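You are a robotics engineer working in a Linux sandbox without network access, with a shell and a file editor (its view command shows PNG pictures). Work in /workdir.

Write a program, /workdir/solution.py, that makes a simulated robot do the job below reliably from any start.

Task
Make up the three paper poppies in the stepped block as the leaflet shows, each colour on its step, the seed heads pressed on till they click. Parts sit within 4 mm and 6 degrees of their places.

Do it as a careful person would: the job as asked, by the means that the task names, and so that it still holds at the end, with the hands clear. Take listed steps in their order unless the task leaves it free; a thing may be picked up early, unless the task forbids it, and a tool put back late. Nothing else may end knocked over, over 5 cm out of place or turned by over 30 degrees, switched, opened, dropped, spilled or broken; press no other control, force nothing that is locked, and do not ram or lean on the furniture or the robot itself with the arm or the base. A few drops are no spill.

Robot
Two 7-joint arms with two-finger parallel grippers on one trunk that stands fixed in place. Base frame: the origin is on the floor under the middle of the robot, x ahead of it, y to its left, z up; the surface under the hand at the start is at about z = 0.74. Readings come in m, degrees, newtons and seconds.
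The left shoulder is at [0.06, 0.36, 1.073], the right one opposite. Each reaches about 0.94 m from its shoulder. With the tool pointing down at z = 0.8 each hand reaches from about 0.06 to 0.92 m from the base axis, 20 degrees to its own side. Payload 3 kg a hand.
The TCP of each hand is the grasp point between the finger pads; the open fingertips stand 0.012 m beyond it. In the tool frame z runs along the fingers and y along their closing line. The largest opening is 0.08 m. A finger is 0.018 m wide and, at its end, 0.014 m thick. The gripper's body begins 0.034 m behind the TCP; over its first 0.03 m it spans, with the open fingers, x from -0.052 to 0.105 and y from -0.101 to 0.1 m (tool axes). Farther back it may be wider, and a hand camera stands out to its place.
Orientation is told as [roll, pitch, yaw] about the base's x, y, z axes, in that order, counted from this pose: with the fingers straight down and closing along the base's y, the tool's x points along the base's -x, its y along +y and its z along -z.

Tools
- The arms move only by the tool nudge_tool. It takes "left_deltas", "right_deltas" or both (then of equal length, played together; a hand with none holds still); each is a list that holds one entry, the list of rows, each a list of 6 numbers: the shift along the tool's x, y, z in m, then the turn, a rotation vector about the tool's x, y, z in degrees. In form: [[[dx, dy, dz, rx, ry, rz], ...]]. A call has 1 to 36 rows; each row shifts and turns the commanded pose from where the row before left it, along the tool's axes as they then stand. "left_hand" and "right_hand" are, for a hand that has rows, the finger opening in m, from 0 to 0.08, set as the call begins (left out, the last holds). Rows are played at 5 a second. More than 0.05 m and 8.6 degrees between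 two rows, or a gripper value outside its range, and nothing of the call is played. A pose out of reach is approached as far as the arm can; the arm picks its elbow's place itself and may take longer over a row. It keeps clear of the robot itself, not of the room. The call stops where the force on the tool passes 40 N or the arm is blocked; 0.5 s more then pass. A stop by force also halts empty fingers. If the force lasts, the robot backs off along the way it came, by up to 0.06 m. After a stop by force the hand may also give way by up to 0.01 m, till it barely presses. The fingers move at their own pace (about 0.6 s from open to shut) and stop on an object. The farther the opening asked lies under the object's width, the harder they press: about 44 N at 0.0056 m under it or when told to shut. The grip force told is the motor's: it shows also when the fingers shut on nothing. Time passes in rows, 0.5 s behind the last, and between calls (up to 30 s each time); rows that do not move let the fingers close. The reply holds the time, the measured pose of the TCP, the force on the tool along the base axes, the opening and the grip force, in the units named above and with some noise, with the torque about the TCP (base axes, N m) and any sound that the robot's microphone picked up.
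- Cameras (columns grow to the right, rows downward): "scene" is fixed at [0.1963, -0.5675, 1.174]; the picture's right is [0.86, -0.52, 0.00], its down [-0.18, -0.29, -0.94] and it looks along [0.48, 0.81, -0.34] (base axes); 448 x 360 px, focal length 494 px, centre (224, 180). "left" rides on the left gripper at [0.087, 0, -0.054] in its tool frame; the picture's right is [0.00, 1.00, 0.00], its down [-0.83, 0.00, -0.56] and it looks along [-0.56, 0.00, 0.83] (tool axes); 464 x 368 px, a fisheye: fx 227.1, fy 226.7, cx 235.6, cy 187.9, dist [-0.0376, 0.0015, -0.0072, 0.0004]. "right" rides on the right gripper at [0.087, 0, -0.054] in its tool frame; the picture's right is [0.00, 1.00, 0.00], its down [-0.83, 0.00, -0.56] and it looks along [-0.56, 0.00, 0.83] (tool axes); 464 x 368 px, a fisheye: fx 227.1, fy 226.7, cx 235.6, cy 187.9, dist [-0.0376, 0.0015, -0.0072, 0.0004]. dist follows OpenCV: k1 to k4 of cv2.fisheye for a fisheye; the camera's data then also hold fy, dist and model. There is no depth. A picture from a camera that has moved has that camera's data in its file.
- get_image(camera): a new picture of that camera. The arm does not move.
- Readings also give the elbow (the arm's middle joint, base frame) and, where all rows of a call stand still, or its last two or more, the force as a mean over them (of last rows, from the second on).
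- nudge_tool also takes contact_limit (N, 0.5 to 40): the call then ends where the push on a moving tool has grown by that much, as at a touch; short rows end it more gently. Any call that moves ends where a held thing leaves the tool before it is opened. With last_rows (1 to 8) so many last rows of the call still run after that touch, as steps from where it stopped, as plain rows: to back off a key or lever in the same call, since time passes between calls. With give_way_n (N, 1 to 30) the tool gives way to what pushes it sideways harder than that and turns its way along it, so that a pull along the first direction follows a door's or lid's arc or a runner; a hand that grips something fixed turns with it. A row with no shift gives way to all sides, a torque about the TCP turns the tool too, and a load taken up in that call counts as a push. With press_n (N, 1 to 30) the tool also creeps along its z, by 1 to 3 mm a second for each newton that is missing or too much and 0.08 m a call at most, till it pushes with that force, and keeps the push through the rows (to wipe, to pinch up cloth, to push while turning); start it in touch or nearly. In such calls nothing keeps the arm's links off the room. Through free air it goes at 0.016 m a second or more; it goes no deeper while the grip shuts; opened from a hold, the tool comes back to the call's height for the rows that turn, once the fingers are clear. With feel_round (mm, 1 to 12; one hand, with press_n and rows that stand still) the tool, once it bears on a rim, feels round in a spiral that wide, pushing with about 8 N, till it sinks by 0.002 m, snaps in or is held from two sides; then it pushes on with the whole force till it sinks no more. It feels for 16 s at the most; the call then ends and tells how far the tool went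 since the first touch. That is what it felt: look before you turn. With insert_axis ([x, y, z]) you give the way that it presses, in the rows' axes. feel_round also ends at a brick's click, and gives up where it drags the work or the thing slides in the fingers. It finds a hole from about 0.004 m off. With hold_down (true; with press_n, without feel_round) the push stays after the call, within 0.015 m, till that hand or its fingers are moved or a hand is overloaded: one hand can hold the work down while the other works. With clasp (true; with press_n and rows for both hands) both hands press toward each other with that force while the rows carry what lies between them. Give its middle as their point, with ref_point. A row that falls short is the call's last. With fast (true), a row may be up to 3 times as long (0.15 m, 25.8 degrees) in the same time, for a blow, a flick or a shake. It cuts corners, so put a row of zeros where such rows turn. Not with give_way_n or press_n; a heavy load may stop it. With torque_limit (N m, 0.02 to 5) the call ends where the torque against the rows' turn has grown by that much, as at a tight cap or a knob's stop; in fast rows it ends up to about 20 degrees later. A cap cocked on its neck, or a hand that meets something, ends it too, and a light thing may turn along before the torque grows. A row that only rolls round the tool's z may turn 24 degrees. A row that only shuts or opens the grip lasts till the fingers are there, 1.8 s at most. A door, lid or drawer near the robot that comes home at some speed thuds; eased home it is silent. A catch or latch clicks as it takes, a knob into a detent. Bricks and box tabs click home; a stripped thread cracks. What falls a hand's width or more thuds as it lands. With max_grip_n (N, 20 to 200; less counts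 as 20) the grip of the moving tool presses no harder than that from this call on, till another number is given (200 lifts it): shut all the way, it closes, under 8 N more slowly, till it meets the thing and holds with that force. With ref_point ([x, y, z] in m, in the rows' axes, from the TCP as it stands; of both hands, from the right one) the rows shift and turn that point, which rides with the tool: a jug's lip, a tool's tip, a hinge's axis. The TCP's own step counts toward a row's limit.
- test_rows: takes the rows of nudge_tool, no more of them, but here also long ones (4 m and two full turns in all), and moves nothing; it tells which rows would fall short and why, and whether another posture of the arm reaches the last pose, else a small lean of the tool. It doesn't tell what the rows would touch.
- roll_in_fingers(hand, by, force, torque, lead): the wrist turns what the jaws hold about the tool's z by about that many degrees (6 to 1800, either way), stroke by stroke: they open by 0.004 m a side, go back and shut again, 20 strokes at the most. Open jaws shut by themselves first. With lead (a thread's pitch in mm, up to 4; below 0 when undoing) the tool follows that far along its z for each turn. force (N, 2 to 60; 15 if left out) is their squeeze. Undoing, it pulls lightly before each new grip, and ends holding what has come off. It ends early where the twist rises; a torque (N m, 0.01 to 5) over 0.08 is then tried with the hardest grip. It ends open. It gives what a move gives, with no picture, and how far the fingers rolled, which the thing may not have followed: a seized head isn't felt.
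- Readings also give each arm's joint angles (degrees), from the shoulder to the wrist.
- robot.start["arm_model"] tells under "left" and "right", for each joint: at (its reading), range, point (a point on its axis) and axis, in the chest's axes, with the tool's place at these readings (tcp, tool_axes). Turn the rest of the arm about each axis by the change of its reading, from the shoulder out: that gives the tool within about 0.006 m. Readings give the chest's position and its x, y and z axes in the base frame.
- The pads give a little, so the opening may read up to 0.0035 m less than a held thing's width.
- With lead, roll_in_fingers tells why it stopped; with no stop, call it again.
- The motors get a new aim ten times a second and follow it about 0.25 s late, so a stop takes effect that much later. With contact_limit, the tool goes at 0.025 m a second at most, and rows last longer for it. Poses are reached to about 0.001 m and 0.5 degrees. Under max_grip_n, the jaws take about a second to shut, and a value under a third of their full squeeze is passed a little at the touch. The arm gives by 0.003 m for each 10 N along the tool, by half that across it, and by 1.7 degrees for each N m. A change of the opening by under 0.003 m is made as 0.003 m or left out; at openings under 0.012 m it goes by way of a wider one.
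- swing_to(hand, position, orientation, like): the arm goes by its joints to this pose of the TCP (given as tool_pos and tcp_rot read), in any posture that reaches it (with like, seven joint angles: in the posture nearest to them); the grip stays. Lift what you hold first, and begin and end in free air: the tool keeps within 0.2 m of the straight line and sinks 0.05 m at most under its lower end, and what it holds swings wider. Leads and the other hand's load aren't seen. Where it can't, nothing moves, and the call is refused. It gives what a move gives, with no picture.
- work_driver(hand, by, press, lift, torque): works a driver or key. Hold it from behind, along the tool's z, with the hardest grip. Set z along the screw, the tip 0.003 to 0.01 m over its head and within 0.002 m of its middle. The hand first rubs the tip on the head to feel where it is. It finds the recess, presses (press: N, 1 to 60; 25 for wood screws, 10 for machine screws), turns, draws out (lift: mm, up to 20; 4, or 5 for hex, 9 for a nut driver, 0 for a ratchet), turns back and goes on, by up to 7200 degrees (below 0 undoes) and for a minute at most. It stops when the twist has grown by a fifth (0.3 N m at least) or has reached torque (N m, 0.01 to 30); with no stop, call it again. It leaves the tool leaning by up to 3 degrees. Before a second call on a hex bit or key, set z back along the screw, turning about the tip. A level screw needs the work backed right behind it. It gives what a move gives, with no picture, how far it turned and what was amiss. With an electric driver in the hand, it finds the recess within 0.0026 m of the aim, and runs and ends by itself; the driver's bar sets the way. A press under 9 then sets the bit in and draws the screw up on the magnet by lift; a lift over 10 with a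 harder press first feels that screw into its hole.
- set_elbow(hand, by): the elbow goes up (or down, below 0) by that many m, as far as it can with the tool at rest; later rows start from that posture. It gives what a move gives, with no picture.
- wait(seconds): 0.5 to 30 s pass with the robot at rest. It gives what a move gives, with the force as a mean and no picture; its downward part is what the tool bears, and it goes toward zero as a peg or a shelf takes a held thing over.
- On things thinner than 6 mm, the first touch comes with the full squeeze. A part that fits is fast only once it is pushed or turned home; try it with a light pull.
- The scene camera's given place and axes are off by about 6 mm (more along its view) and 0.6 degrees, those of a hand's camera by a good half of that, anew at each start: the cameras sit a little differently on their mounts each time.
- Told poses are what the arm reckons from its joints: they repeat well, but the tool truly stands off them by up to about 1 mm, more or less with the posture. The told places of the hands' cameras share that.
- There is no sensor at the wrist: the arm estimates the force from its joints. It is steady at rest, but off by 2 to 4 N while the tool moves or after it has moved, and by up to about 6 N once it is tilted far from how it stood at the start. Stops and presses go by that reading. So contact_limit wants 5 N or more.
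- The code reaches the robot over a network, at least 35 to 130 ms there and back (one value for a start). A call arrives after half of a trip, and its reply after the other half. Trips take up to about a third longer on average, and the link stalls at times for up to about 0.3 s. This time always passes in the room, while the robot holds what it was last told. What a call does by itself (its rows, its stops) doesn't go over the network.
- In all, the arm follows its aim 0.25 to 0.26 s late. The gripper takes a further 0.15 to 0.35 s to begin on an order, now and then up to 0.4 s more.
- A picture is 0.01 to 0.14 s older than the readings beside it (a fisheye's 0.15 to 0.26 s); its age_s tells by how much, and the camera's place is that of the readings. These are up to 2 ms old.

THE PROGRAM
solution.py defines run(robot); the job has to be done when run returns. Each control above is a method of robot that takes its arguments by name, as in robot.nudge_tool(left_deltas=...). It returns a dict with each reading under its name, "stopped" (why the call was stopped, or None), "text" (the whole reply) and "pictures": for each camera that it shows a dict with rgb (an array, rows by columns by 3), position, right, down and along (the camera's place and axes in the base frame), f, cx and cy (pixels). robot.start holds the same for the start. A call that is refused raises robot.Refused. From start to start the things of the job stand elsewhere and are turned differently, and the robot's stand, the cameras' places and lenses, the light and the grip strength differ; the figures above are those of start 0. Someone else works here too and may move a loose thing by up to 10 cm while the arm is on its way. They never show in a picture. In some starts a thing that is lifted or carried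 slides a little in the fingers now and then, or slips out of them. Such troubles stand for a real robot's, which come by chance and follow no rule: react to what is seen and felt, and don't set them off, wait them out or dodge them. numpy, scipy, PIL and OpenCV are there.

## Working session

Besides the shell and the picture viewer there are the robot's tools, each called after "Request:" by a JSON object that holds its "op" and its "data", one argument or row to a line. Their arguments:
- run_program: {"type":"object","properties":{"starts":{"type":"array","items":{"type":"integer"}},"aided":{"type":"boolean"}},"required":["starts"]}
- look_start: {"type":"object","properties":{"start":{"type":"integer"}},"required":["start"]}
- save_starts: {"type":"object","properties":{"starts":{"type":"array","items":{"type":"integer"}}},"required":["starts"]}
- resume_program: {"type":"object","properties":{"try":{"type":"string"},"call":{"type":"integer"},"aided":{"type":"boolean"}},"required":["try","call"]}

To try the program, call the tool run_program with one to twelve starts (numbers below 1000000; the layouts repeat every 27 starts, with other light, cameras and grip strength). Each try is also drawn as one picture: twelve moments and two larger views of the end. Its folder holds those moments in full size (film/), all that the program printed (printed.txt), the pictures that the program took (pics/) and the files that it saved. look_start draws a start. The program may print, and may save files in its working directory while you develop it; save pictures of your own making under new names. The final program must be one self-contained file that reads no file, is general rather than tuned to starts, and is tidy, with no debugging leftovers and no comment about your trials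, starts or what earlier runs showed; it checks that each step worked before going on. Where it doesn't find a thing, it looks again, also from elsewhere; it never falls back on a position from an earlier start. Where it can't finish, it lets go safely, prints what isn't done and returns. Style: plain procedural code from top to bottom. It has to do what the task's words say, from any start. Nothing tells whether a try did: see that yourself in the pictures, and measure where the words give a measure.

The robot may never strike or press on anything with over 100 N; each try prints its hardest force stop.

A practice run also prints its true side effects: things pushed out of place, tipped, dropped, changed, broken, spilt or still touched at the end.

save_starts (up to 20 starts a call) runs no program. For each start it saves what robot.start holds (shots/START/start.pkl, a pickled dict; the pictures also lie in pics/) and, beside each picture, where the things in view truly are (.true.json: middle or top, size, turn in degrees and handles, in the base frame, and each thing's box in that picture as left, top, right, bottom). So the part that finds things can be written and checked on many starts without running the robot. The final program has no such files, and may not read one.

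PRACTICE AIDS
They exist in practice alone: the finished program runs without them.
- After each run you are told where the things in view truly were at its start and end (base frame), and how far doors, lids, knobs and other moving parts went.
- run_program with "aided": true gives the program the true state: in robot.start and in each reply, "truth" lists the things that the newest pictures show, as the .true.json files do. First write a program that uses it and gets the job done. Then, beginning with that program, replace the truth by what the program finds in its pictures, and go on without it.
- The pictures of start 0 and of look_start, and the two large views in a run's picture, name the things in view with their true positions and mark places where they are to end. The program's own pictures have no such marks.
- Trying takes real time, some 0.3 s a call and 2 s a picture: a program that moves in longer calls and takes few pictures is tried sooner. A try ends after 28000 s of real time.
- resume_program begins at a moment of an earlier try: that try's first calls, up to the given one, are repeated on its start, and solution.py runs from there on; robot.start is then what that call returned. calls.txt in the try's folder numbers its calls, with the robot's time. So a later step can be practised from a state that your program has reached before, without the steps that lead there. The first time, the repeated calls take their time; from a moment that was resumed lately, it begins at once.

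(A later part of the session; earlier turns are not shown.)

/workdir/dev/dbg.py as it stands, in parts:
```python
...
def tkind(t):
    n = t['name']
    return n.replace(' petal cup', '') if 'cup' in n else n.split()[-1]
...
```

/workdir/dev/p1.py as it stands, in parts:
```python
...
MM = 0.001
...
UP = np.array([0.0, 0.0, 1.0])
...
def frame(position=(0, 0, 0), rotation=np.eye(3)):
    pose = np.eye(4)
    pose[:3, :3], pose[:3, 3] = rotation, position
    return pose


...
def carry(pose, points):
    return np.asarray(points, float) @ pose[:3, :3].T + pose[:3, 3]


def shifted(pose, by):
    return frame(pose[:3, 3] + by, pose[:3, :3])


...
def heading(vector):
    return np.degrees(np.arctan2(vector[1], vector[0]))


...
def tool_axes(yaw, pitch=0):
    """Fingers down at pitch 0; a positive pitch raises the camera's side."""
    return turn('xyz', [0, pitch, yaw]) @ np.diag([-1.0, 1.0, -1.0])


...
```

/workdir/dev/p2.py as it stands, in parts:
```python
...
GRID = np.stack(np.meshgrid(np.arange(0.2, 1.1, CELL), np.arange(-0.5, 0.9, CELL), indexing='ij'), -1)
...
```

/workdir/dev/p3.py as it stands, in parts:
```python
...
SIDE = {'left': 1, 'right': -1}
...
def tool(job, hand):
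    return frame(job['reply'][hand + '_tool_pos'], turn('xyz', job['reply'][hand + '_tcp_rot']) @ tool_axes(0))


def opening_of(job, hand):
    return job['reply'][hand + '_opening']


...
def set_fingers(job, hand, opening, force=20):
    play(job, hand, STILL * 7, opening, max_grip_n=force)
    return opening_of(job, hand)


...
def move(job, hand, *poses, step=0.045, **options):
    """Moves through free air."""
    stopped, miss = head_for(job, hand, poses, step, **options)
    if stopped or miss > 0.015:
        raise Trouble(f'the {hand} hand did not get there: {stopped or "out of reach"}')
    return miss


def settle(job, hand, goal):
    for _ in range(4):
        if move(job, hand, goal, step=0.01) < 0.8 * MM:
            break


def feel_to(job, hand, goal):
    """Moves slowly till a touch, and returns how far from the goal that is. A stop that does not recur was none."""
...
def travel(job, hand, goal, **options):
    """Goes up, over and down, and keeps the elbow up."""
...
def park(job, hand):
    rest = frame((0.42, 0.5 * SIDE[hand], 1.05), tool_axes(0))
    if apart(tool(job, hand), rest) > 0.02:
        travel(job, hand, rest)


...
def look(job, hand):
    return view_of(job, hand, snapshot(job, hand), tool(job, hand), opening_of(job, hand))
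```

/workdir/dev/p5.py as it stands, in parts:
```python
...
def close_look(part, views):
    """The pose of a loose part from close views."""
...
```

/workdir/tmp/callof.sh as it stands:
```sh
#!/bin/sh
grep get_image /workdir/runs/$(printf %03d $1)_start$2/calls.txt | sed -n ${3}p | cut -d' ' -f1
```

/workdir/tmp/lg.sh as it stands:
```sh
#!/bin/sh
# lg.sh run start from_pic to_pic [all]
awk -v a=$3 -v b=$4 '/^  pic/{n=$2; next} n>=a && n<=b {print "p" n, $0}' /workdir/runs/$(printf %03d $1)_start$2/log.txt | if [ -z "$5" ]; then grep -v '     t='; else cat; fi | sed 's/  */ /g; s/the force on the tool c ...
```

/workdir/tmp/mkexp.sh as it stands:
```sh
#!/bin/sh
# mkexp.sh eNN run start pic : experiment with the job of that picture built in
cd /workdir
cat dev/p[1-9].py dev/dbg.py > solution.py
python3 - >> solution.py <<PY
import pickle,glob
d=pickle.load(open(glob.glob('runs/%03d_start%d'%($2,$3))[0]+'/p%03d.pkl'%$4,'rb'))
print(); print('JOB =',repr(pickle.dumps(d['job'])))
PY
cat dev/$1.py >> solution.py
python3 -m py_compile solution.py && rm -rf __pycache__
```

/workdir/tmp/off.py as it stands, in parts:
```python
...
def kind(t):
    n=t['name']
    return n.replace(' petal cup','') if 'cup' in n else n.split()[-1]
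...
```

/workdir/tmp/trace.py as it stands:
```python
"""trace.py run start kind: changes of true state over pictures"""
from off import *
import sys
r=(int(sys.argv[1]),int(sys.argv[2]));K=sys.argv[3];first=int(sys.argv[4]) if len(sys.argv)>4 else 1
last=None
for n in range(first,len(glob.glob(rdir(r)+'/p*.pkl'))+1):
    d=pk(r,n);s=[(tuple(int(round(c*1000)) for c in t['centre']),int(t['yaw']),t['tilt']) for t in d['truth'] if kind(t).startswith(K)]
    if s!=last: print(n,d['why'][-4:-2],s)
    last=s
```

```bash
cd /workdir
cat >> dev/dbg.py <<'EOF'
def resumed(robot):
    job = {'robot': robot, 'reply': robot.start, 'heard': [], 'unknown': [], 'tried': [], 'moves': Counter(), 'undone': [], 'surveyed': True,
           'bare': np.ones(GRID.shape[:2], bool)}
    job.update(pickle.loads(JOB))
    job['unknown'] = [np.zeros(GRID.shape[:2], np.float32)] * 3
    job['aim'] = {hand: tool(job, hand) for hand in SIDE}
    return job
def tr(kinds, near=None):
    return [(tkind(t), tuple(int(round(c * 1000)) for c in t['centre']), int(t['yaw']), t['tilt']) for t in DBG['truth']
            if tkind(t).startswith(kinds) and (near is None or np.linalg.norm(t['centre'][:2] - near[:2]) < .05)]
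EOF
W=120 tmp/lg.sh 29 76 88 93 | head -20; tmp/callof.sh 29 76 90
cat > dev/e17.py <<'EOF'

def run(robot):
    job = resumed(robot); hand = 'left'
    part = [p for p in job['loose'] if p['kind'] == 'small pink'][0]
    park(job, 'right')
    P = part['pose']
    for spin, tipz, shut in ((0, 18, .021), (45, 18, .021), (0, 15, .019), (45, 15, .019), (0, 21, .023), (45, 21, .023), (45, 18, .023)):
        g = lambda P: frame(carry(P, UP * (tipz + 12) * MM), tool_axes((heading(P[:3, 0]) + spin + 90) % 90 - 90))
        travel(job, hand, shifted(g(P), UP * .04), opening=.008, max_grip_n=20) if spin == 0 and tipz == 18 else move(job, hand, shifted(g(P), UP * .04), opening=.008)
        part['pose'] = P = close_look(part, [look(job, hand)])
        move(job, hand, shifted(g(P), UP * .03))
        miss = feel_to(job, hand, g(P)); settle(job, hand, g(P))
        w = set_fingers(job, hand, shut); f = job['reply']['left_finger_force'], job['reply']['left_contact_force']
        move(job, hand, shifted(tool(job, hand), UP * .04), step=.01)
        job['held'] = {'kind': 'small pink', 'hand': hand, 'pose': np.linalg.inv(g(P)) @ P}
        v = look(job, hand)
        print(spin, tipz, shut, 'miss %.1f' % (miss * 1000), 'w', w, opening_of(job, hand), f, tr('small pink'), (tool(job, hand)[:3, 3] * 1000).round(1))
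        feel_to(job, hand, shifted(g(P), UP * .001))
        set_fingers(job, hand, .008); job['held'] = None
        print('    released', job['reply']['stopped'], job['reply']['left_contact_force'], opening_of(job, hand))
        move(job, hand, shifted(g(P), UP * .04), step=.015)
EOF
tmp/mkexp.sh e17 29 76 90
```

```text
p88 hold large orange m0.86 at [-0.5 -0. 31.2] change [-0.6 -0. 0.1] 1.0deg est-true [-0.4 0.7 -0.9] tilt 0.8/0 yaw 19/-
p88 mouth m0.62 [667.4 374.2 905.7] off nominal [ 0.3 -1.3 -0. ]
p88 feel short [-0.5 0.1 -0.4]
p88 probe large True taps 1 off [0. 0.] err [ 0.4 -0.5 0.5] z -23.7
p89 hold large orange m0.88 at [-0.8 0.1 31.2] change [-0.2 0.1 0. ] 0.3deg est-true [ 0.3 -0. -0.5] tilt 0.4/1 yaw 17/-
p90 seated m0.95 large orange est-true [ 0.1 1.5 -0.7] tilt 0.0/0 yaw -90/-130.0
p90 TAKE small pink at [537.8 25.7 739.7] build=True [(4.0, 'l', -90, 0), (4.0, 'l', -105, 0), (3.9, 'l', -120, 0)]
p91 close small pink v1 m0.90 moved [-0.5 1.9 -0.3] est-true [-0.7 0.5 -0. ] tilt 0.0/0 yaw -32/142.0
p91 feel short [-0.9 0.5 0.2]
p92 close small pink v2 m0.88 moved [ 0.2 -0.3 0.1] est-true [-0.6 0.2 0. ] tilt 0.0/0 yaw -33/142.0
p92 PUT small pink 2 call 276
384
```

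```bash
cd /workdir; ls; ls dev tmp; cat mk.sh; wc -l dev/p*.py dev/dbg.py; cat dev/e17.py
```

```text
dev
mk.sh
pics
runs
shots
solution.py
start0
tmp
dev:
cam.py
dbg.py
e1.py
e10.py
e11.py
e12.py
e13.py
e14.py
e17.py
e2.py
e3.py
e4.py
e5.py
e6.py
e7.py
e8.py
e9.py
lib0.py
p1.py
p2.py
p3.py
p4.py
p5.py

tmp:
X.pkl
bun.py
callof.sh
cls.py
col.py
det.py
ed.py
hold.py
jb.py
jolt.py
lay.png
lay.py
lf.py
lf2.py
lg.sh
m1.png
m2.png
mkexp.sh
mont.py
moved.py
off.py
pad.py
pad2.py
pk.py
plan.py
res.py
shp.py
sm.py
st.py
st2.py
t1.py
t2.py
t3.py
t4.py
t5.py
t6.py
t7.py
t8.py
trace.py
truth.py
walls.py
z.png
z2.png
#!/bin/sh
cd /workdir
cat dev/p[1-9].py > solution.py
[ "$1" = final ] || cat dev/dbg.py >> solution.py
python3 -m py_compile solution.py && rm -rf __pycache__ && wc -l solution.py
  116 dev/p1.py
  241 dev/p2.py
  146 dev/p3.py
  240 dev/p4.py
  521 dev/p5.py
   79 dev/dbg.py
 1343 total

def run(robot):
    job = resumed(robot); hand = 'left'
    part = [p for p in job['loose'] if p['kind'] == 'small pink'][0]
    park(job, 'right')
    P = part['pose']
    for spin, tipz, shut in ((0, 18, .021), (45, 18, .021), (0, 15, .019), (45, 15, .019), (0, 21, .023), (45, 21, .023), (45, 18, .023)):
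        g = lambda P: frame(carry(P, UP * (tipz + 12) * MM), tool_axes((heading(P[:3, 0]) + spin + 90) % 90 - 90))
        travel(job, hand, shifted(g(P), UP * .04), opening=.008, max_grip_n=20) if spin == 0 and tipz == 18 else move(job, hand, shifted(g(P), UP * .04), opening=.008)
        part['pose'] = P = close_look(part, [look(job, hand)])
        move(job, hand, shifted(g(P), UP * .03))
        miss = feel_to(job, hand, g(P)); settle(job, hand, g(P))
        w = set_fingers(job, hand, shut); f = job['reply']['left_finger_force'], job['reply']['left_contact_force']
        move(job, hand, shifted(tool(job, hand), UP * .04), step=.01)
        job['held'] = {'kind': 'small pink', 'hand': hand, 'pose': np.linalg.inv(g(P)) @ P}
        v = look(job, hand)
        print(spin, tipz, shut, 'miss %.1f' % (miss * 1000), 'w', w, opening_of(job, hand), f, tr('small pink'), (tool(job, hand)[:3, 3] * 1000).round(1))
        feel_to(job, hand, shifted(g(P), UP * .001))
        set_fingers(job, hand, .008); job['held'] = None
        print('    released', job['reply']['stopped'], job['reply']['left_contact_force'], opening_of(job, hand))
        move(job, hand, shifted(g(P), UP * .04), step=.015)
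```

```bash
cd /workdir; cat dev/p1.py dev/p3.py
```

```text
"""Makes up three paper poppies in the stepped block.

Things are found with the hand cameras, by fitting their outlines to the pictures.
Poses are 4 x 4 matrices; a part's own z runs up its axis from its foot.
"""
from collections import Counter

import cv2
import numpy as np
from scipy.spatial.transform import Rotation

MM = 0.001
TABLE = 0.74
UP = np.array([0.0, 0.0, 1.0])


# ---------------------------------------------------------------- geometry

def frame(position=(0, 0, 0), rotation=np.eye(3)):
    pose = np.eye(4)
    pose[:3, :3], pose[:3, 3] = rotation, position
    return pose


def turn(axes, degrees):
    return Rotation.from_euler(axes, degrees, degrees=True).as_matrix()


def carry(pose, points):
    return np.asarray(points, float) @ pose[:3, :3].T + pose[:3, 3]


def shifted(pose, by):
    return frame(pose[:3, 3] + by, pose[:3, :3])


def unit(vectors):
    return vectors / (np.linalg.norm(vectors, axis=-1, keepdims=True) + 1e-12)


def heading(vector):
    return np.degrees(np.arctan2(vector[1], vector[0]))


def angle(a, b):
    return np.degrees(np.arccos(np.clip(unit(a) @ unit(b), -1, 1)))


def apart(a, b):
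    """Level distance between two poses."""
    return np.linalg.norm(a[:2, 3] - b[:2, 3])


def tool_axes(yaw, pitch=0):
    """Fingers down at pitch 0; a positive pitch raises the camera's side."""
    return turn('xyz', [0, pitch, yaw]) @ np.diag([-1.0, 1.0, -1.0])


# ---------------------------------------------------------------- shapes: lists of (convex piece, colour)

def lathe(*profile):
    """Points of a turned body, from (radius, height) pairs in mm."""
    a = np.radians(np.arange(0, 360, 15))
    return np.vstack([np.c_[r * np.cos(a), r * np.sin(a), np.full(len(a), z)] for r, z in profile]) * MM


def box(xs, ys, zs):
    return np.array([(x, y, z) for x in xs for y in ys for z in zs], float) * MM


def cup_shape(colour, petals, rim, top, belly):
    along = np.linspace(-1, 1, 9)
    a, radius = np.pi / petals * along, rim - 0.06 * rim * along ** 2 + 0.3 * along
    edge = np.c_[radius * np.cos(a), radius * np.sin(a), top - 3.9 * along ** 2 - along] * MM
    petal = np.vstack([edge, lathe((11, 0), *belly)])
    return [(petal @ turn('z', 360 / petals * k), colour) for k in range(petals)] + [(lathe((2.6, 8)), 'hole')]


def pad_shape(opening):
    half = opening / MM / 2
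    pad = np.vstack([box((-9, 9), (half + 0.8, half + 9.3), (-4.8,)), box((-9, 9), (half, half + 9.4), (10.1,)),
                     box((-6.5, 6.5), (half,), (1.5, 6))])
    return [(pad, 'dark'), (pad * [1, -1, 1], 'dark')]


def finger_pieces(opening):
    half = opening / MM / 2
    bend = box((-9, 9), (half + 8, half + 15), (-5,))
    knee = box((-10, 10), (half + 20, half + 28), (-18,))
    tip = np.vstack([box((-9, 9), (half, half + 14), (11,)), box((-9, 9), (half, half + 15), (-5,))])
    finger = [tip, np.vstack([bend, knee]), np.vstack([knee, box((-13, 13), (half + 14, half + 32), (-34,))])]
    return finger + [piece * [1, -1, 1] for piece in finger]


CAMERA = frame((0.0867, 0, -0.0536), turn('y', -34.22) @ turn('z', 90))
PALM = [box((-20, 20), (y, y + 20), (-34, -45)) for y in range(-100, 100, 20)]
COLOURS = ('orange', 'yellow', 'pink')
STEP_TOPS = (54, 42, 30)
HOLES = np.array([(94 * (k - 1), 0, top) for k, top in enumerate(STEP_TOPS)]) * MM
LEAF = np.array([(x, side * y, z) for side in (1, -1) for x, y, z in
                 ((8, 3.4, 4.2), (26, 11.4, 13.4), (32, 10.4, 15.9), (38, 5.8, 18.4), (42.8, 0, 19.8))]) * MM
SHAPES = {
    'block': [(box((-141, 94 * k - 47), (-35.8, 35.8), (0, top)), 'grey') for k, top in enumerate(STEP_TOPS)]
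             + [(lathe((4.7, 0)) + hole, 'hole') for hole in HOLES],
    'rack': [(box((-82, 82), (-24, 24), (0, 26)), None)],
    'stem': [(lathe((3.8, 0), (4.3, 0.5), (4.3, 112)), 'green'), (lathe((4.3, 43.5), (7.5, 48), (7.5, 50)), 'green'),
             (lathe((2.5, 112), (2.5, 137)), None)],
    'collar': [(lathe((9, 0), (9, 19.8)), 'green'), (LEAF, 'green'), (LEAF * [-1, 1, 1], 'green'),
               (lathe((4.8, 19.8)), 'hole')],
    'head': [(lathe((8.5, 0.2), (10, 9), (10.6, 18.4)), 'dark'),
             (lathe((8.8, 18.4), (8.7, 22), (8.3, 27), (7.6, 30.6)), 'pale')],
    **{'large ' + colour: cup_shape(colour, 5, 41.3, 29, ((24, 7), (34, 16))) for colour in COLOURS},
    **{'small ' + colour: cup_shape(colour, 4, 28.3, 27, ((21, 7), (24.5, 16))) for colour in COLOURS},
}


# ---------------------------------------------------------------- moving and looking

SIDE = {'left': 1, 'right': -1}
OTHER = {'left': 'right', 'right': 'left'}
CRUISE = 1.03
STILL = [[0.0] * 6]


class Trouble(Exception):
    """A step did not go as planned."""


def shoulder(hand):
    return np.array([0.06, 0.36 * SIDE[hand], 1.073])


def tool(job, hand):
    return frame(job['reply'][hand + '_tool_pos'], turn('xyz', job['reply'][hand + '_tcp_rot']) @ tool_axes(0))


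def opening_of(job, hand):
    return job['reply'][hand + '_opening']


def bearing(hand, pose):
    return heading(pose[:3, 3] - shoulder(hand))


def wrist_turn(hand, pose):
    """Degrees by which the wrist is turned from the middle of its range."""
    return (heading(pose[:3, 1]) - bearing(hand, pose) + 45 * SIDE[hand] + 90) % 360 - 180


def rows_through(hand, poses, step=0.045):
    """Rows along straight lines through these poses, turning the way round that the wrist can go."""
    path = poses[:1]
    for start, goal in zip(poses, poses[1:]):
        spin = wrist_turn(hand, goal) + bearing(hand, goal) - wrist_turn(hand, start) - bearing(hand, start)
        lean = Rotation.from_matrix((turn('z', spin) @ start[:3, :3]).T @ goal[:3, :3]).as_rotvec(degrees=True)
        shift = goal[:3, 3] - start[:3, 3]
        count = int(max(np.linalg.norm(shift) / step, (abs(spin) + np.linalg.norm(lean)) / 8)) + 1
        for t in np.arange(1, count + 1) / count:
            leaning = Rotation.from_rotvec(t * lean, degrees=True).as_matrix()
            path.append(frame(start[:3, 3] + t * shift, turn('z', t * spin) @ start[:3, :3] @ leaning))
    steps = [np.linalg.inv(a) @ b for a, b in zip(path, path[1:])]
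    return [[*map(float, s[:3, 3]), *map(float, Rotation.from_matrix(s[:3, :3]).as_rotvec(degrees=True))]
            for s in steps]


def play(job, hand, rows, opening=None, **options):
    """Plays rows; returns why they were stopped, if they were."""
    if opening is not None:
        options[hand + '_hand'] = opening
    for first in range(0, len(rows), 36):
        job['reply'] = job['robot'].nudge_tool(**{hand + '_deltas': [rows[first:first + 36]]}, **options)
        job['heard'] += [line for line in job['reply']['text'].splitlines() if line.startswith('heard')]
        if job['reply']['stopped']:
            break
    return job['reply']['stopped']


def set_fingers(job, hand, opening, force=20):
    play(job, hand, STILL * 7, opening, max_grip_n=force)
    return opening_of(job, hand)


def head_for(job, hand, poses, step, **options):
    """Goes through these poses; returns why it was stopped, and how far from the last it ended.

    Rows count from the commanded pose, which is not told: it is reckoned between the goal and the measured pose.
    """
    stopped = play(job, hand, rows_through(hand, [job['aim'][hand], *poses], step) + STILL, **options)
    goal, reached = poses[-1], tool(job, hand)
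    miss = reached[:3, 3] - goal[:3, 3]
    twist = Rotation.from_matrix(reached[:3, :3] @ goal[:3, :3].T).as_rotvec()
    if stopped or np.linalg.norm(miss) > 0.004 or np.linalg.norm(twist) > 0.03:
        job['aim'][hand] = reached
    else:
        job['aim'][hand] = frame(goal[:3, 3] + 0.4 * miss, Rotation.from_rotvec(0.4 * twist).as_matrix() @ goal[:3, :3])
    return stopped, np.linalg.norm(miss)


def move(job, hand, *poses, step=0.045, **options):
    """Moves through free air."""
    stopped, miss = head_for(job, hand, poses, step, **options)
    if stopped or miss > 0.015:
        raise Trouble(f'the {hand} hand did not get there: {stopped or "out of reach"}')
    return miss


def settle(job, hand, goal):
    for _ in range(4):
        if move(job, hand, goal, step=0.01) < 0.8 * MM:
            break


def feel_to(job, hand, goal):
    """Moves slowly till a touch, and returns how far from the goal that is. A stop that does not recur was none."""
    last = np.inf
    for limit in (6, 5, 5, 5):
        stopped, miss = head_for(job, hand, [goal], 0.004, contact_limit=limit)
        if not stopped or miss < 0.002 or last - miss < 0.002 or 'as much as was asked' not in stopped:
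            break
        last = miss
        head_for(job, hand, [tool(job, hand) @ frame([0, 0, -0.001])], 0.004)
    return miss


def aloft(pose):
    return shifted(pose, UP * max(CRUISE - pose[2, 3], 0))


def travel(job, hand, goal, **options):
    """Goes up, over and down, and keeps the elbow up."""
    move(job, hand, aloft(job['aim'][hand]), aloft(goal), **options)
    if abs(job['reply'][hand + '_joint angles'][2]) > 20:
        job['reply'] = job['robot'].set_elbow(hand=hand, by=0.2)
    if goal[2, 3] < CRUISE:
        move(job, hand, goal, **({'contact_limit': 12} if crowding(job, hand, goal, 0.03) > 0.3 else {'step': 0.03}))


def park(job, hand):
    rest = frame((0.42, 0.5 * SIDE[hand], 1.05), tool_axes(0))
    if apart(tool(job, hand), rest) > 0.02:
        travel(job, hand, rest)


def in_reach(job, hand, pose):
    rows = rows_through(hand, [tool(job, hand), aloft(tool(job, hand)), aloft(pose), pose], 1)
    return len(rows) > 36 or 'every row is in reach' in job['robot'].test_rows(**{hand + '_deltas': [rows]})


def snapshot(job, hand):
    return job['robot'].get_image(camera=hand)['pictures'][hand]


def view_of(job, hand, picture, pose, opening):
    view = make_view(picture, pose @ job['mount'][hand], job['wood'][hand])
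    view['tool'] = pose
    return hide(view, finger_pieces(opening) + PALM, pose)


def look(job, hand):
    return view_of(job, hand, snapshot(job, hand), tool(job, hand), opening_of(job, hand))
```

```bash
cd /workdir; cat dev/p4.py
```

```text
# ---------------------------------------------------------------- planning

# Heights of the part's foot over the stem's foot: where it meets its guide, where the fit gets tight,
# where it is let go and where it ends. Play: how far off it may be there. Taps: rounds, and tries in each.
# Openings: to come over the part, to grip it, the range read while holding it, to let it go on the stem.
PARTS = {
    'stem': dict(meets=0.024, tight=0.024, let_go=0.0005, seat=0, play=0.0011, taps=(4, 4), spins=range(0, 360, 15),
                 grip=0.106, force=40, free=0.022, shut=0, holding=(0.005, 0.0095), loose=0.022),
    'collar': dict(meets=0.137, tight=0.113, let_go=0.090, seat=0.050, play=0.0005, taps=(3, 16), spins=(0, 180),
                   grip=0.014, force=20, free=0.025, shut=0, holding=(0.012, 0.020), loose=0.028),
    'large': dict(meets=0.137, tight=0.137, let_go=0.113, seat=0.112, play=0.002, taps=(2, 3), spins=range(36, 360, 72),
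                  grip=0.026, force=20, free=0.026, shut=0.0395, holding=(0.033, 0.0385), loose=0.026),
    'small': dict(meets=0.137, tight=0.137, let_go=0.1285, seat=0.120, play=0.002, taps=(2, 3), spins=range(0, 360, 90),
                  grip=0.024, force=20, free=0.072, shut=0, holding=(0.042, 0.056), loose=0.072),
    'head': dict(meets=0.137, tight=0.137, let_go=0.131, seat=0.128, play=0.0013, taps=(4, 3), spins=range(0, 360, 15),
                 grip=0.0045, force=25, free=0.044, shut=0, holding=(0.014, 0.033), loose=0.022),
}
LEAF_YAWS = (35, -53, 20)
HEAD_TO_PRESS = frame((0, 0, 0.0305), tool_axes(0))
MARGINS = (1, 2, 4, 7)
ENOUGH, AMPLE = -8, 2.5


def facts(kind):
    return PARTS[kind.split()[0]]


def cloud(xs, ys, zs):
    return box(*(np.linspace(a, b, int(abs(b - a) / 9) + 2) for a, b in (xs, ys, zs)))


BODY = np.vstack([cloud((-21, 21), (-102, 102), (-34, -60)), cloud((-30, 30), (-102, 102), (-75, -105)),
                  cloud((-52, -30), (-18, 18), (-40, -77)), cloud((80, 105), (-15, 15), (-45, -75)),
                  cloud((30, 100), (-12, 12), (-80, -90)), cloud((-15, 15), (-100, 90), (-145, -145)),
                  lathe(*((45, -z) for z in range(105, 200, 12)))])


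def hand_points(opening):
    half = opening / MM / 2
    finger = np.vstack([cloud((-9, 9), (half, half + 14), (12, -5)), cloud((-10, 10), (half + 15, half + 22), (-11, -11)),
                        cloud((-12, 12), (half + 20, half + 30), (-18, -34))])
    return np.vstack([finger, finger * [1, -1, 1], BODY])


def forearm(hand, pose):
    """Points under the wrist and the forearm, and how much farther the arm could stretch."""
    wrist = carry(pose, [0, 0, -0.207])
    back = shoulder(hand) - wrist
    joint = wrist + 0.088 * unit(back - (back @ pose[:3, 2]) * pose[:3, 2])
    span = np.linalg.norm(shoulder(hand) - joint)
    along = min((0.393 ** 2 + span ** 2 - 0.327 ** 2) / (2 * span), 0.393)
    elbow = joint + unit(shoulder(hand) - joint) * along + UP * (0.393 ** 2 - along ** 2) ** 0.5
    axis = np.vstack([np.linspace(wrist, joint, 5), np.linspace(joint, (joint + elbow) / 2, 9)])
    return (axis[:, None] + lathe((50, -25), (25, -52))).reshape(-1, 3), 0.719 - span


def cells(points):
    index = np.rint((points[..., :2] - GRID[0, 0]) / CELL).astype(np.int32)
    return np.clip(index, 0, np.array(GRID.shape[:2], np.int32) - 1)


def widened(heights, by):
    return cv2.dilate(heights, cv2.getStructuringElement(cv2.MORPH_ELLIPSE, (2 * by + 1, 2 * by + 1)))


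def relief(things):
    """Height of these things over the table, for each cell."""
    heights = np.zeros(GRID.shape[:2], np.float32)
    for thing in things:
        for points, _ in SHAPES[thing['kind']]:
            points = carry(thing['pose'], points)
            hull = cv2.convexHull(cells(points)[:, ::-1].copy())
            heights = np.maximum(heights, cv2.fillConvexPoly(0 * heights, hull, points[:, 2].max() - TABLE))
    return heights


def unknown_things(views, known):
    """Heights up to which something else may stand: no view sees the table through there.

    What stands along the table's far side are leaflets, which lean back.
    """
    layers = np.cumprod([from_above(views, 'table', z) == 0 for z in np.arange(0.04, 0.26, 0.04)], 0).sum(0)
    layers[(widened(relief(known), 7) > 0) | (GRID[..., 0] < 0.36)] = 0
    leaning = np.where(GRID[..., 0] > 0.83, 2.7 * CELL * np.cumsum(layers > 0, 0), np.inf)
    heights = np.where(layers > 0, np.minimum(0.04 * layers, leaning) + 0.02, 0).astype(np.float32)
    return [widened(heights, by) for by in (2, 6, 11)]


def surroundings(things):
    """The relief of these things, grown by each of the margins."""
    heights = relief(things)
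    return [widened(heights + (heights > 0) * np.float32(by * 1.7 * MM), by) for by in MARGINS]


def spots(hand, pose, opening):
    """Heights and cells of points all over the hand and the forearm."""
    points = np.vstack([carry(pose, hand_points(opening)), forearm(hand, pose)[0]])
    return points[:, 2] - TABLE, tuple(cells(points).T)


def crowding(job, hand, pose, opening):
    """0 where the hand is far from all unknown things, more the deeper it comes among them."""
    height, at = spots(hand, pose, opening)
    depths = [np.maximum(level[at] - height, 0) for level in job['unknown']]
    return sum((depth > 0).mean() ** 0.5 for depth in depths) + sum(depth.max() / 0.2 for depth in depths[:1])


def rate(job, hand, pose, opening, around):
    """How good a pose of the hand is: 4 with room all round, less where it is tight or awkward."""
    slack = min(forearm(hand, pose)[1], forearm(hand, aloft(pose))[1] + 0.004)
    twist = abs(wrist_turn(hand, pose))
    if slack < 0.002 or twist > 150 or carry(pose, BODY)[:, 2].min() < TABLE + 0.005:
        return -np.inf
    height, at = spots(hand, pose, opening)
    room = sum((height > level[at]).all() for level in around)
    if not room:
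        return -np.inf
    failures = sum(apart(pose, other) < 0.03 and np.linalg.norm(pose - other) < 0.9 for other in job['tried'])
    return (room - 4 * crowding(job, hand, pose, opening) - 1.5 * failures - angle(pose[:3, 2], -UP) / 40
            - (twist / 150) ** 4 - 0.004 / slack)


def seat_of(job, kind, step, height='seat', spin=0):
    """A part's pose on the stem of a step."""
    yaw = spin + (LEAF_YAWS[step] if kind == 'collar' else 0)
    return job['block'] @ frame(HOLES[step] + UP * (facts(kind)[height] - PARTS['stem']['meets']), turn('z', yaw))


def flower(job, step, kinds):
    return [{'kind': kind, 'pose': seat_of(job, kind, step)} for kind in kinds]


def recipe(step):
    return ['stem', 'collar', 'large ' + COLOURS[step], 'small ' + COLOURS[step], 'head']


def things_there(job, but_part=None, but_step=None, finished=False):
    """What stands on the table now, or at worst once the flowers are finished."""
    things = [{'kind': 'block', 'pose': job['block']}, *job['fixtures']]
    things += [part for part in job['loose'] if part is not but_part and not (finished and part['kind'] == 'stem')]
    for step in range(3):
        if step != but_step:
            things += flower(job, step, recipe(step) if finished else job['built'][step])
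    return things


def grasps(part, for_building):
    """(tool pose, drawback) for the ways to grip a part; only some of them hold it as building needs."""
    kind, pose = part['kind'], part['pose']
    point, pitches = carry(pose, UP * facts(kind)['grip']), (0, 12, -12, 22, -22, 26, 30, -30, 34, 38, 45)
    yaws = np.arange(0, 360, 15)
    if kind == 'collar':
        yaws = heading(pose[:3, 0]) + np.array([0, 180, 15, 195, -15, 165])
    if kind == 'collar' and not for_building:
        for yaw in (45, 70, 90, 110, 135, 225, 250, 270, 290, 315):
            yield frame(point + UP * 0.013, tool_axes(heading(pose[:3, 0]) + yaw)), 2
    if kind == 'head' and for_building:
        yaws = [heading(pose[:3, 2])]
    elif kind == 'head':
        point = middle(kind, pose)
        yaws = heading(pose[:3, 2]) + np.array([0, 20, -20, 90, 100, 80, 180, 200, 160, 270, 280, 260])
    if kind.startswith('large') or (for_building and kind != 'stem'):
        pitches = (0,)
    for pitch in pitches:
        lowest = TABLE + 0.002 + 0.012 * np.cos(np.radians(pitch)) + 0.009 * np.sin(np.radians(abs(pitch)))
        for yaw in yaws:
            pose = frame(point, tool_axes(yaw, pitch)) @ frame([0, 0, -0.005])
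            yield shifted(pose, UP * max(lowest - pose[2, 3], 0)), 0


def picker(job, kind):
    """The builder takes parts up itself, but a head is handed to it, so that it holds the head by the top."""
    return OTHER[job['builder']] if kind == 'head' else job['builder']


def rated_grasps(job, part, around, for_building):
    """(rating, hand, tool pose) for the grasps that can be made, the best first."""
    hands = [picker(job, part['kind'])] if for_building else SIDE
    rated = [(rate(job, hand, pose, facts(part['kind'])['free'], around) - drawback, hand, pose)
             for hand in hands for pose, drawback in grasps(part, for_building)]
    return sorted((grasp for grasp in rated if grasp[0] > ENOUGH), key=lambda grasp: -grasp[0])


def best_rating(job, part, around, for_building):
    return max([-np.inf] + [grasp[0] for grasp in rated_grasps(job, part, around, for_building)])


def best_spin(job, kind, step, held, around):
    """(rating, spin) for the best way round to put on a part that sits at `held` in the builder's hand."""
    return max((rate(job, job['builder'], seat_of(job, kind, step, 'let_go', spin) @ np.linalg.inv(held),
                     facts(kind)['loose'], around), spin) for spin in facts(kind)['spins'])


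def building_grasps(job, part, step):
    """The grasps of a part, rated by how well it can be taken up and put on."""
    rated = rated_grasps(job, part, surroundings(things_there(job, part)), True)[:16]
    if part['kind'] == 'head':
        return rated
    around = surroundings(things_there(job, part, step))
    rated = [(rating - 4 + best_spin(job, part['kind'], step, np.linalg.inv(pose) @ part['pose'], around)[0], hand, pose)
             for rating, hand, pose in rated]
    return sorted((grasp for grasp in rated if grasp[0] > -np.inf), key=lambda grasp: -grasp[0])


def should_move(job, part, its_turn):
    """Whether a part is better moved to a free spot now than taken up where it lies at its turn."""
    later = surroundings(things_there(job, part, finished=not its_turn))
    staying = best_rating(job, part, later, True)
    if part['kind'] == 'stem' or staying >= AMPLE:
        return False
    moving = best_rating(job, part, surroundings(things_there(job, part)), False)
    return moving > staying + 0.7 and (moving >= AMPLE or moving >= best_rating(job, part, later, False))


def free_spot(job, hand, part, held):
    """A tool pose that sets a held part down where it is easily taken up for building."""
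    kind, resting = part['kind'], part['pose']
    now, later = (surroundings(things_there(job, part, finished=finished)) for finished in (False, True))
    taken = (later[0] > 0) | (now[0] > 0) | (job['unknown'][0] > 0) | ~job['bare']
    space = cv2.distanceTransform((~taken).astype(np.uint8), cv2.DIST_L2, 5) * CELL
    far = np.maximum(*(np.linalg.norm(GRID - shoulder(h)[:2], axis=-1) for h in (hand, picker(job, kind))))
    way = np.linalg.norm(GRID - resting[:2, 3], axis=-1)
    worth = np.where((far < 0.75) & (GRID[..., 0] > 0.36) & (space > 0.05), np.minimum(space, 0.09) - 0.03 * way, -1)
    options = []
    for cell in np.argsort(-worth[::8, ::8], axis=None)[:25]:
        place = GRID[::8, ::8].reshape(-1, 2)[cell]
        for yaw in range(0, 360, 45):
            centre = middle(kind, resting)
            pose = frame([*place, centre[2]], turn('z', yaw)) @ frame(-centre) @ resting
            rating = rate(job, hand, pose @ np.linalg.inv(held), facts(kind)['free'], now)
            if rating > ENOUGH:
                rating = min(rating, best_rating(job, {'kind': kind, 'pose': pose}, later, True))
                options.append((rating, pose @ np.linalg.inv(held)))
        if any(rating > 3.3 for rating, _ in options):
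            break
    if not options:
        raise Trouble(f'there is no free spot for the {kind}')
    return max(options, key=lambda option: option[0])[1]
```

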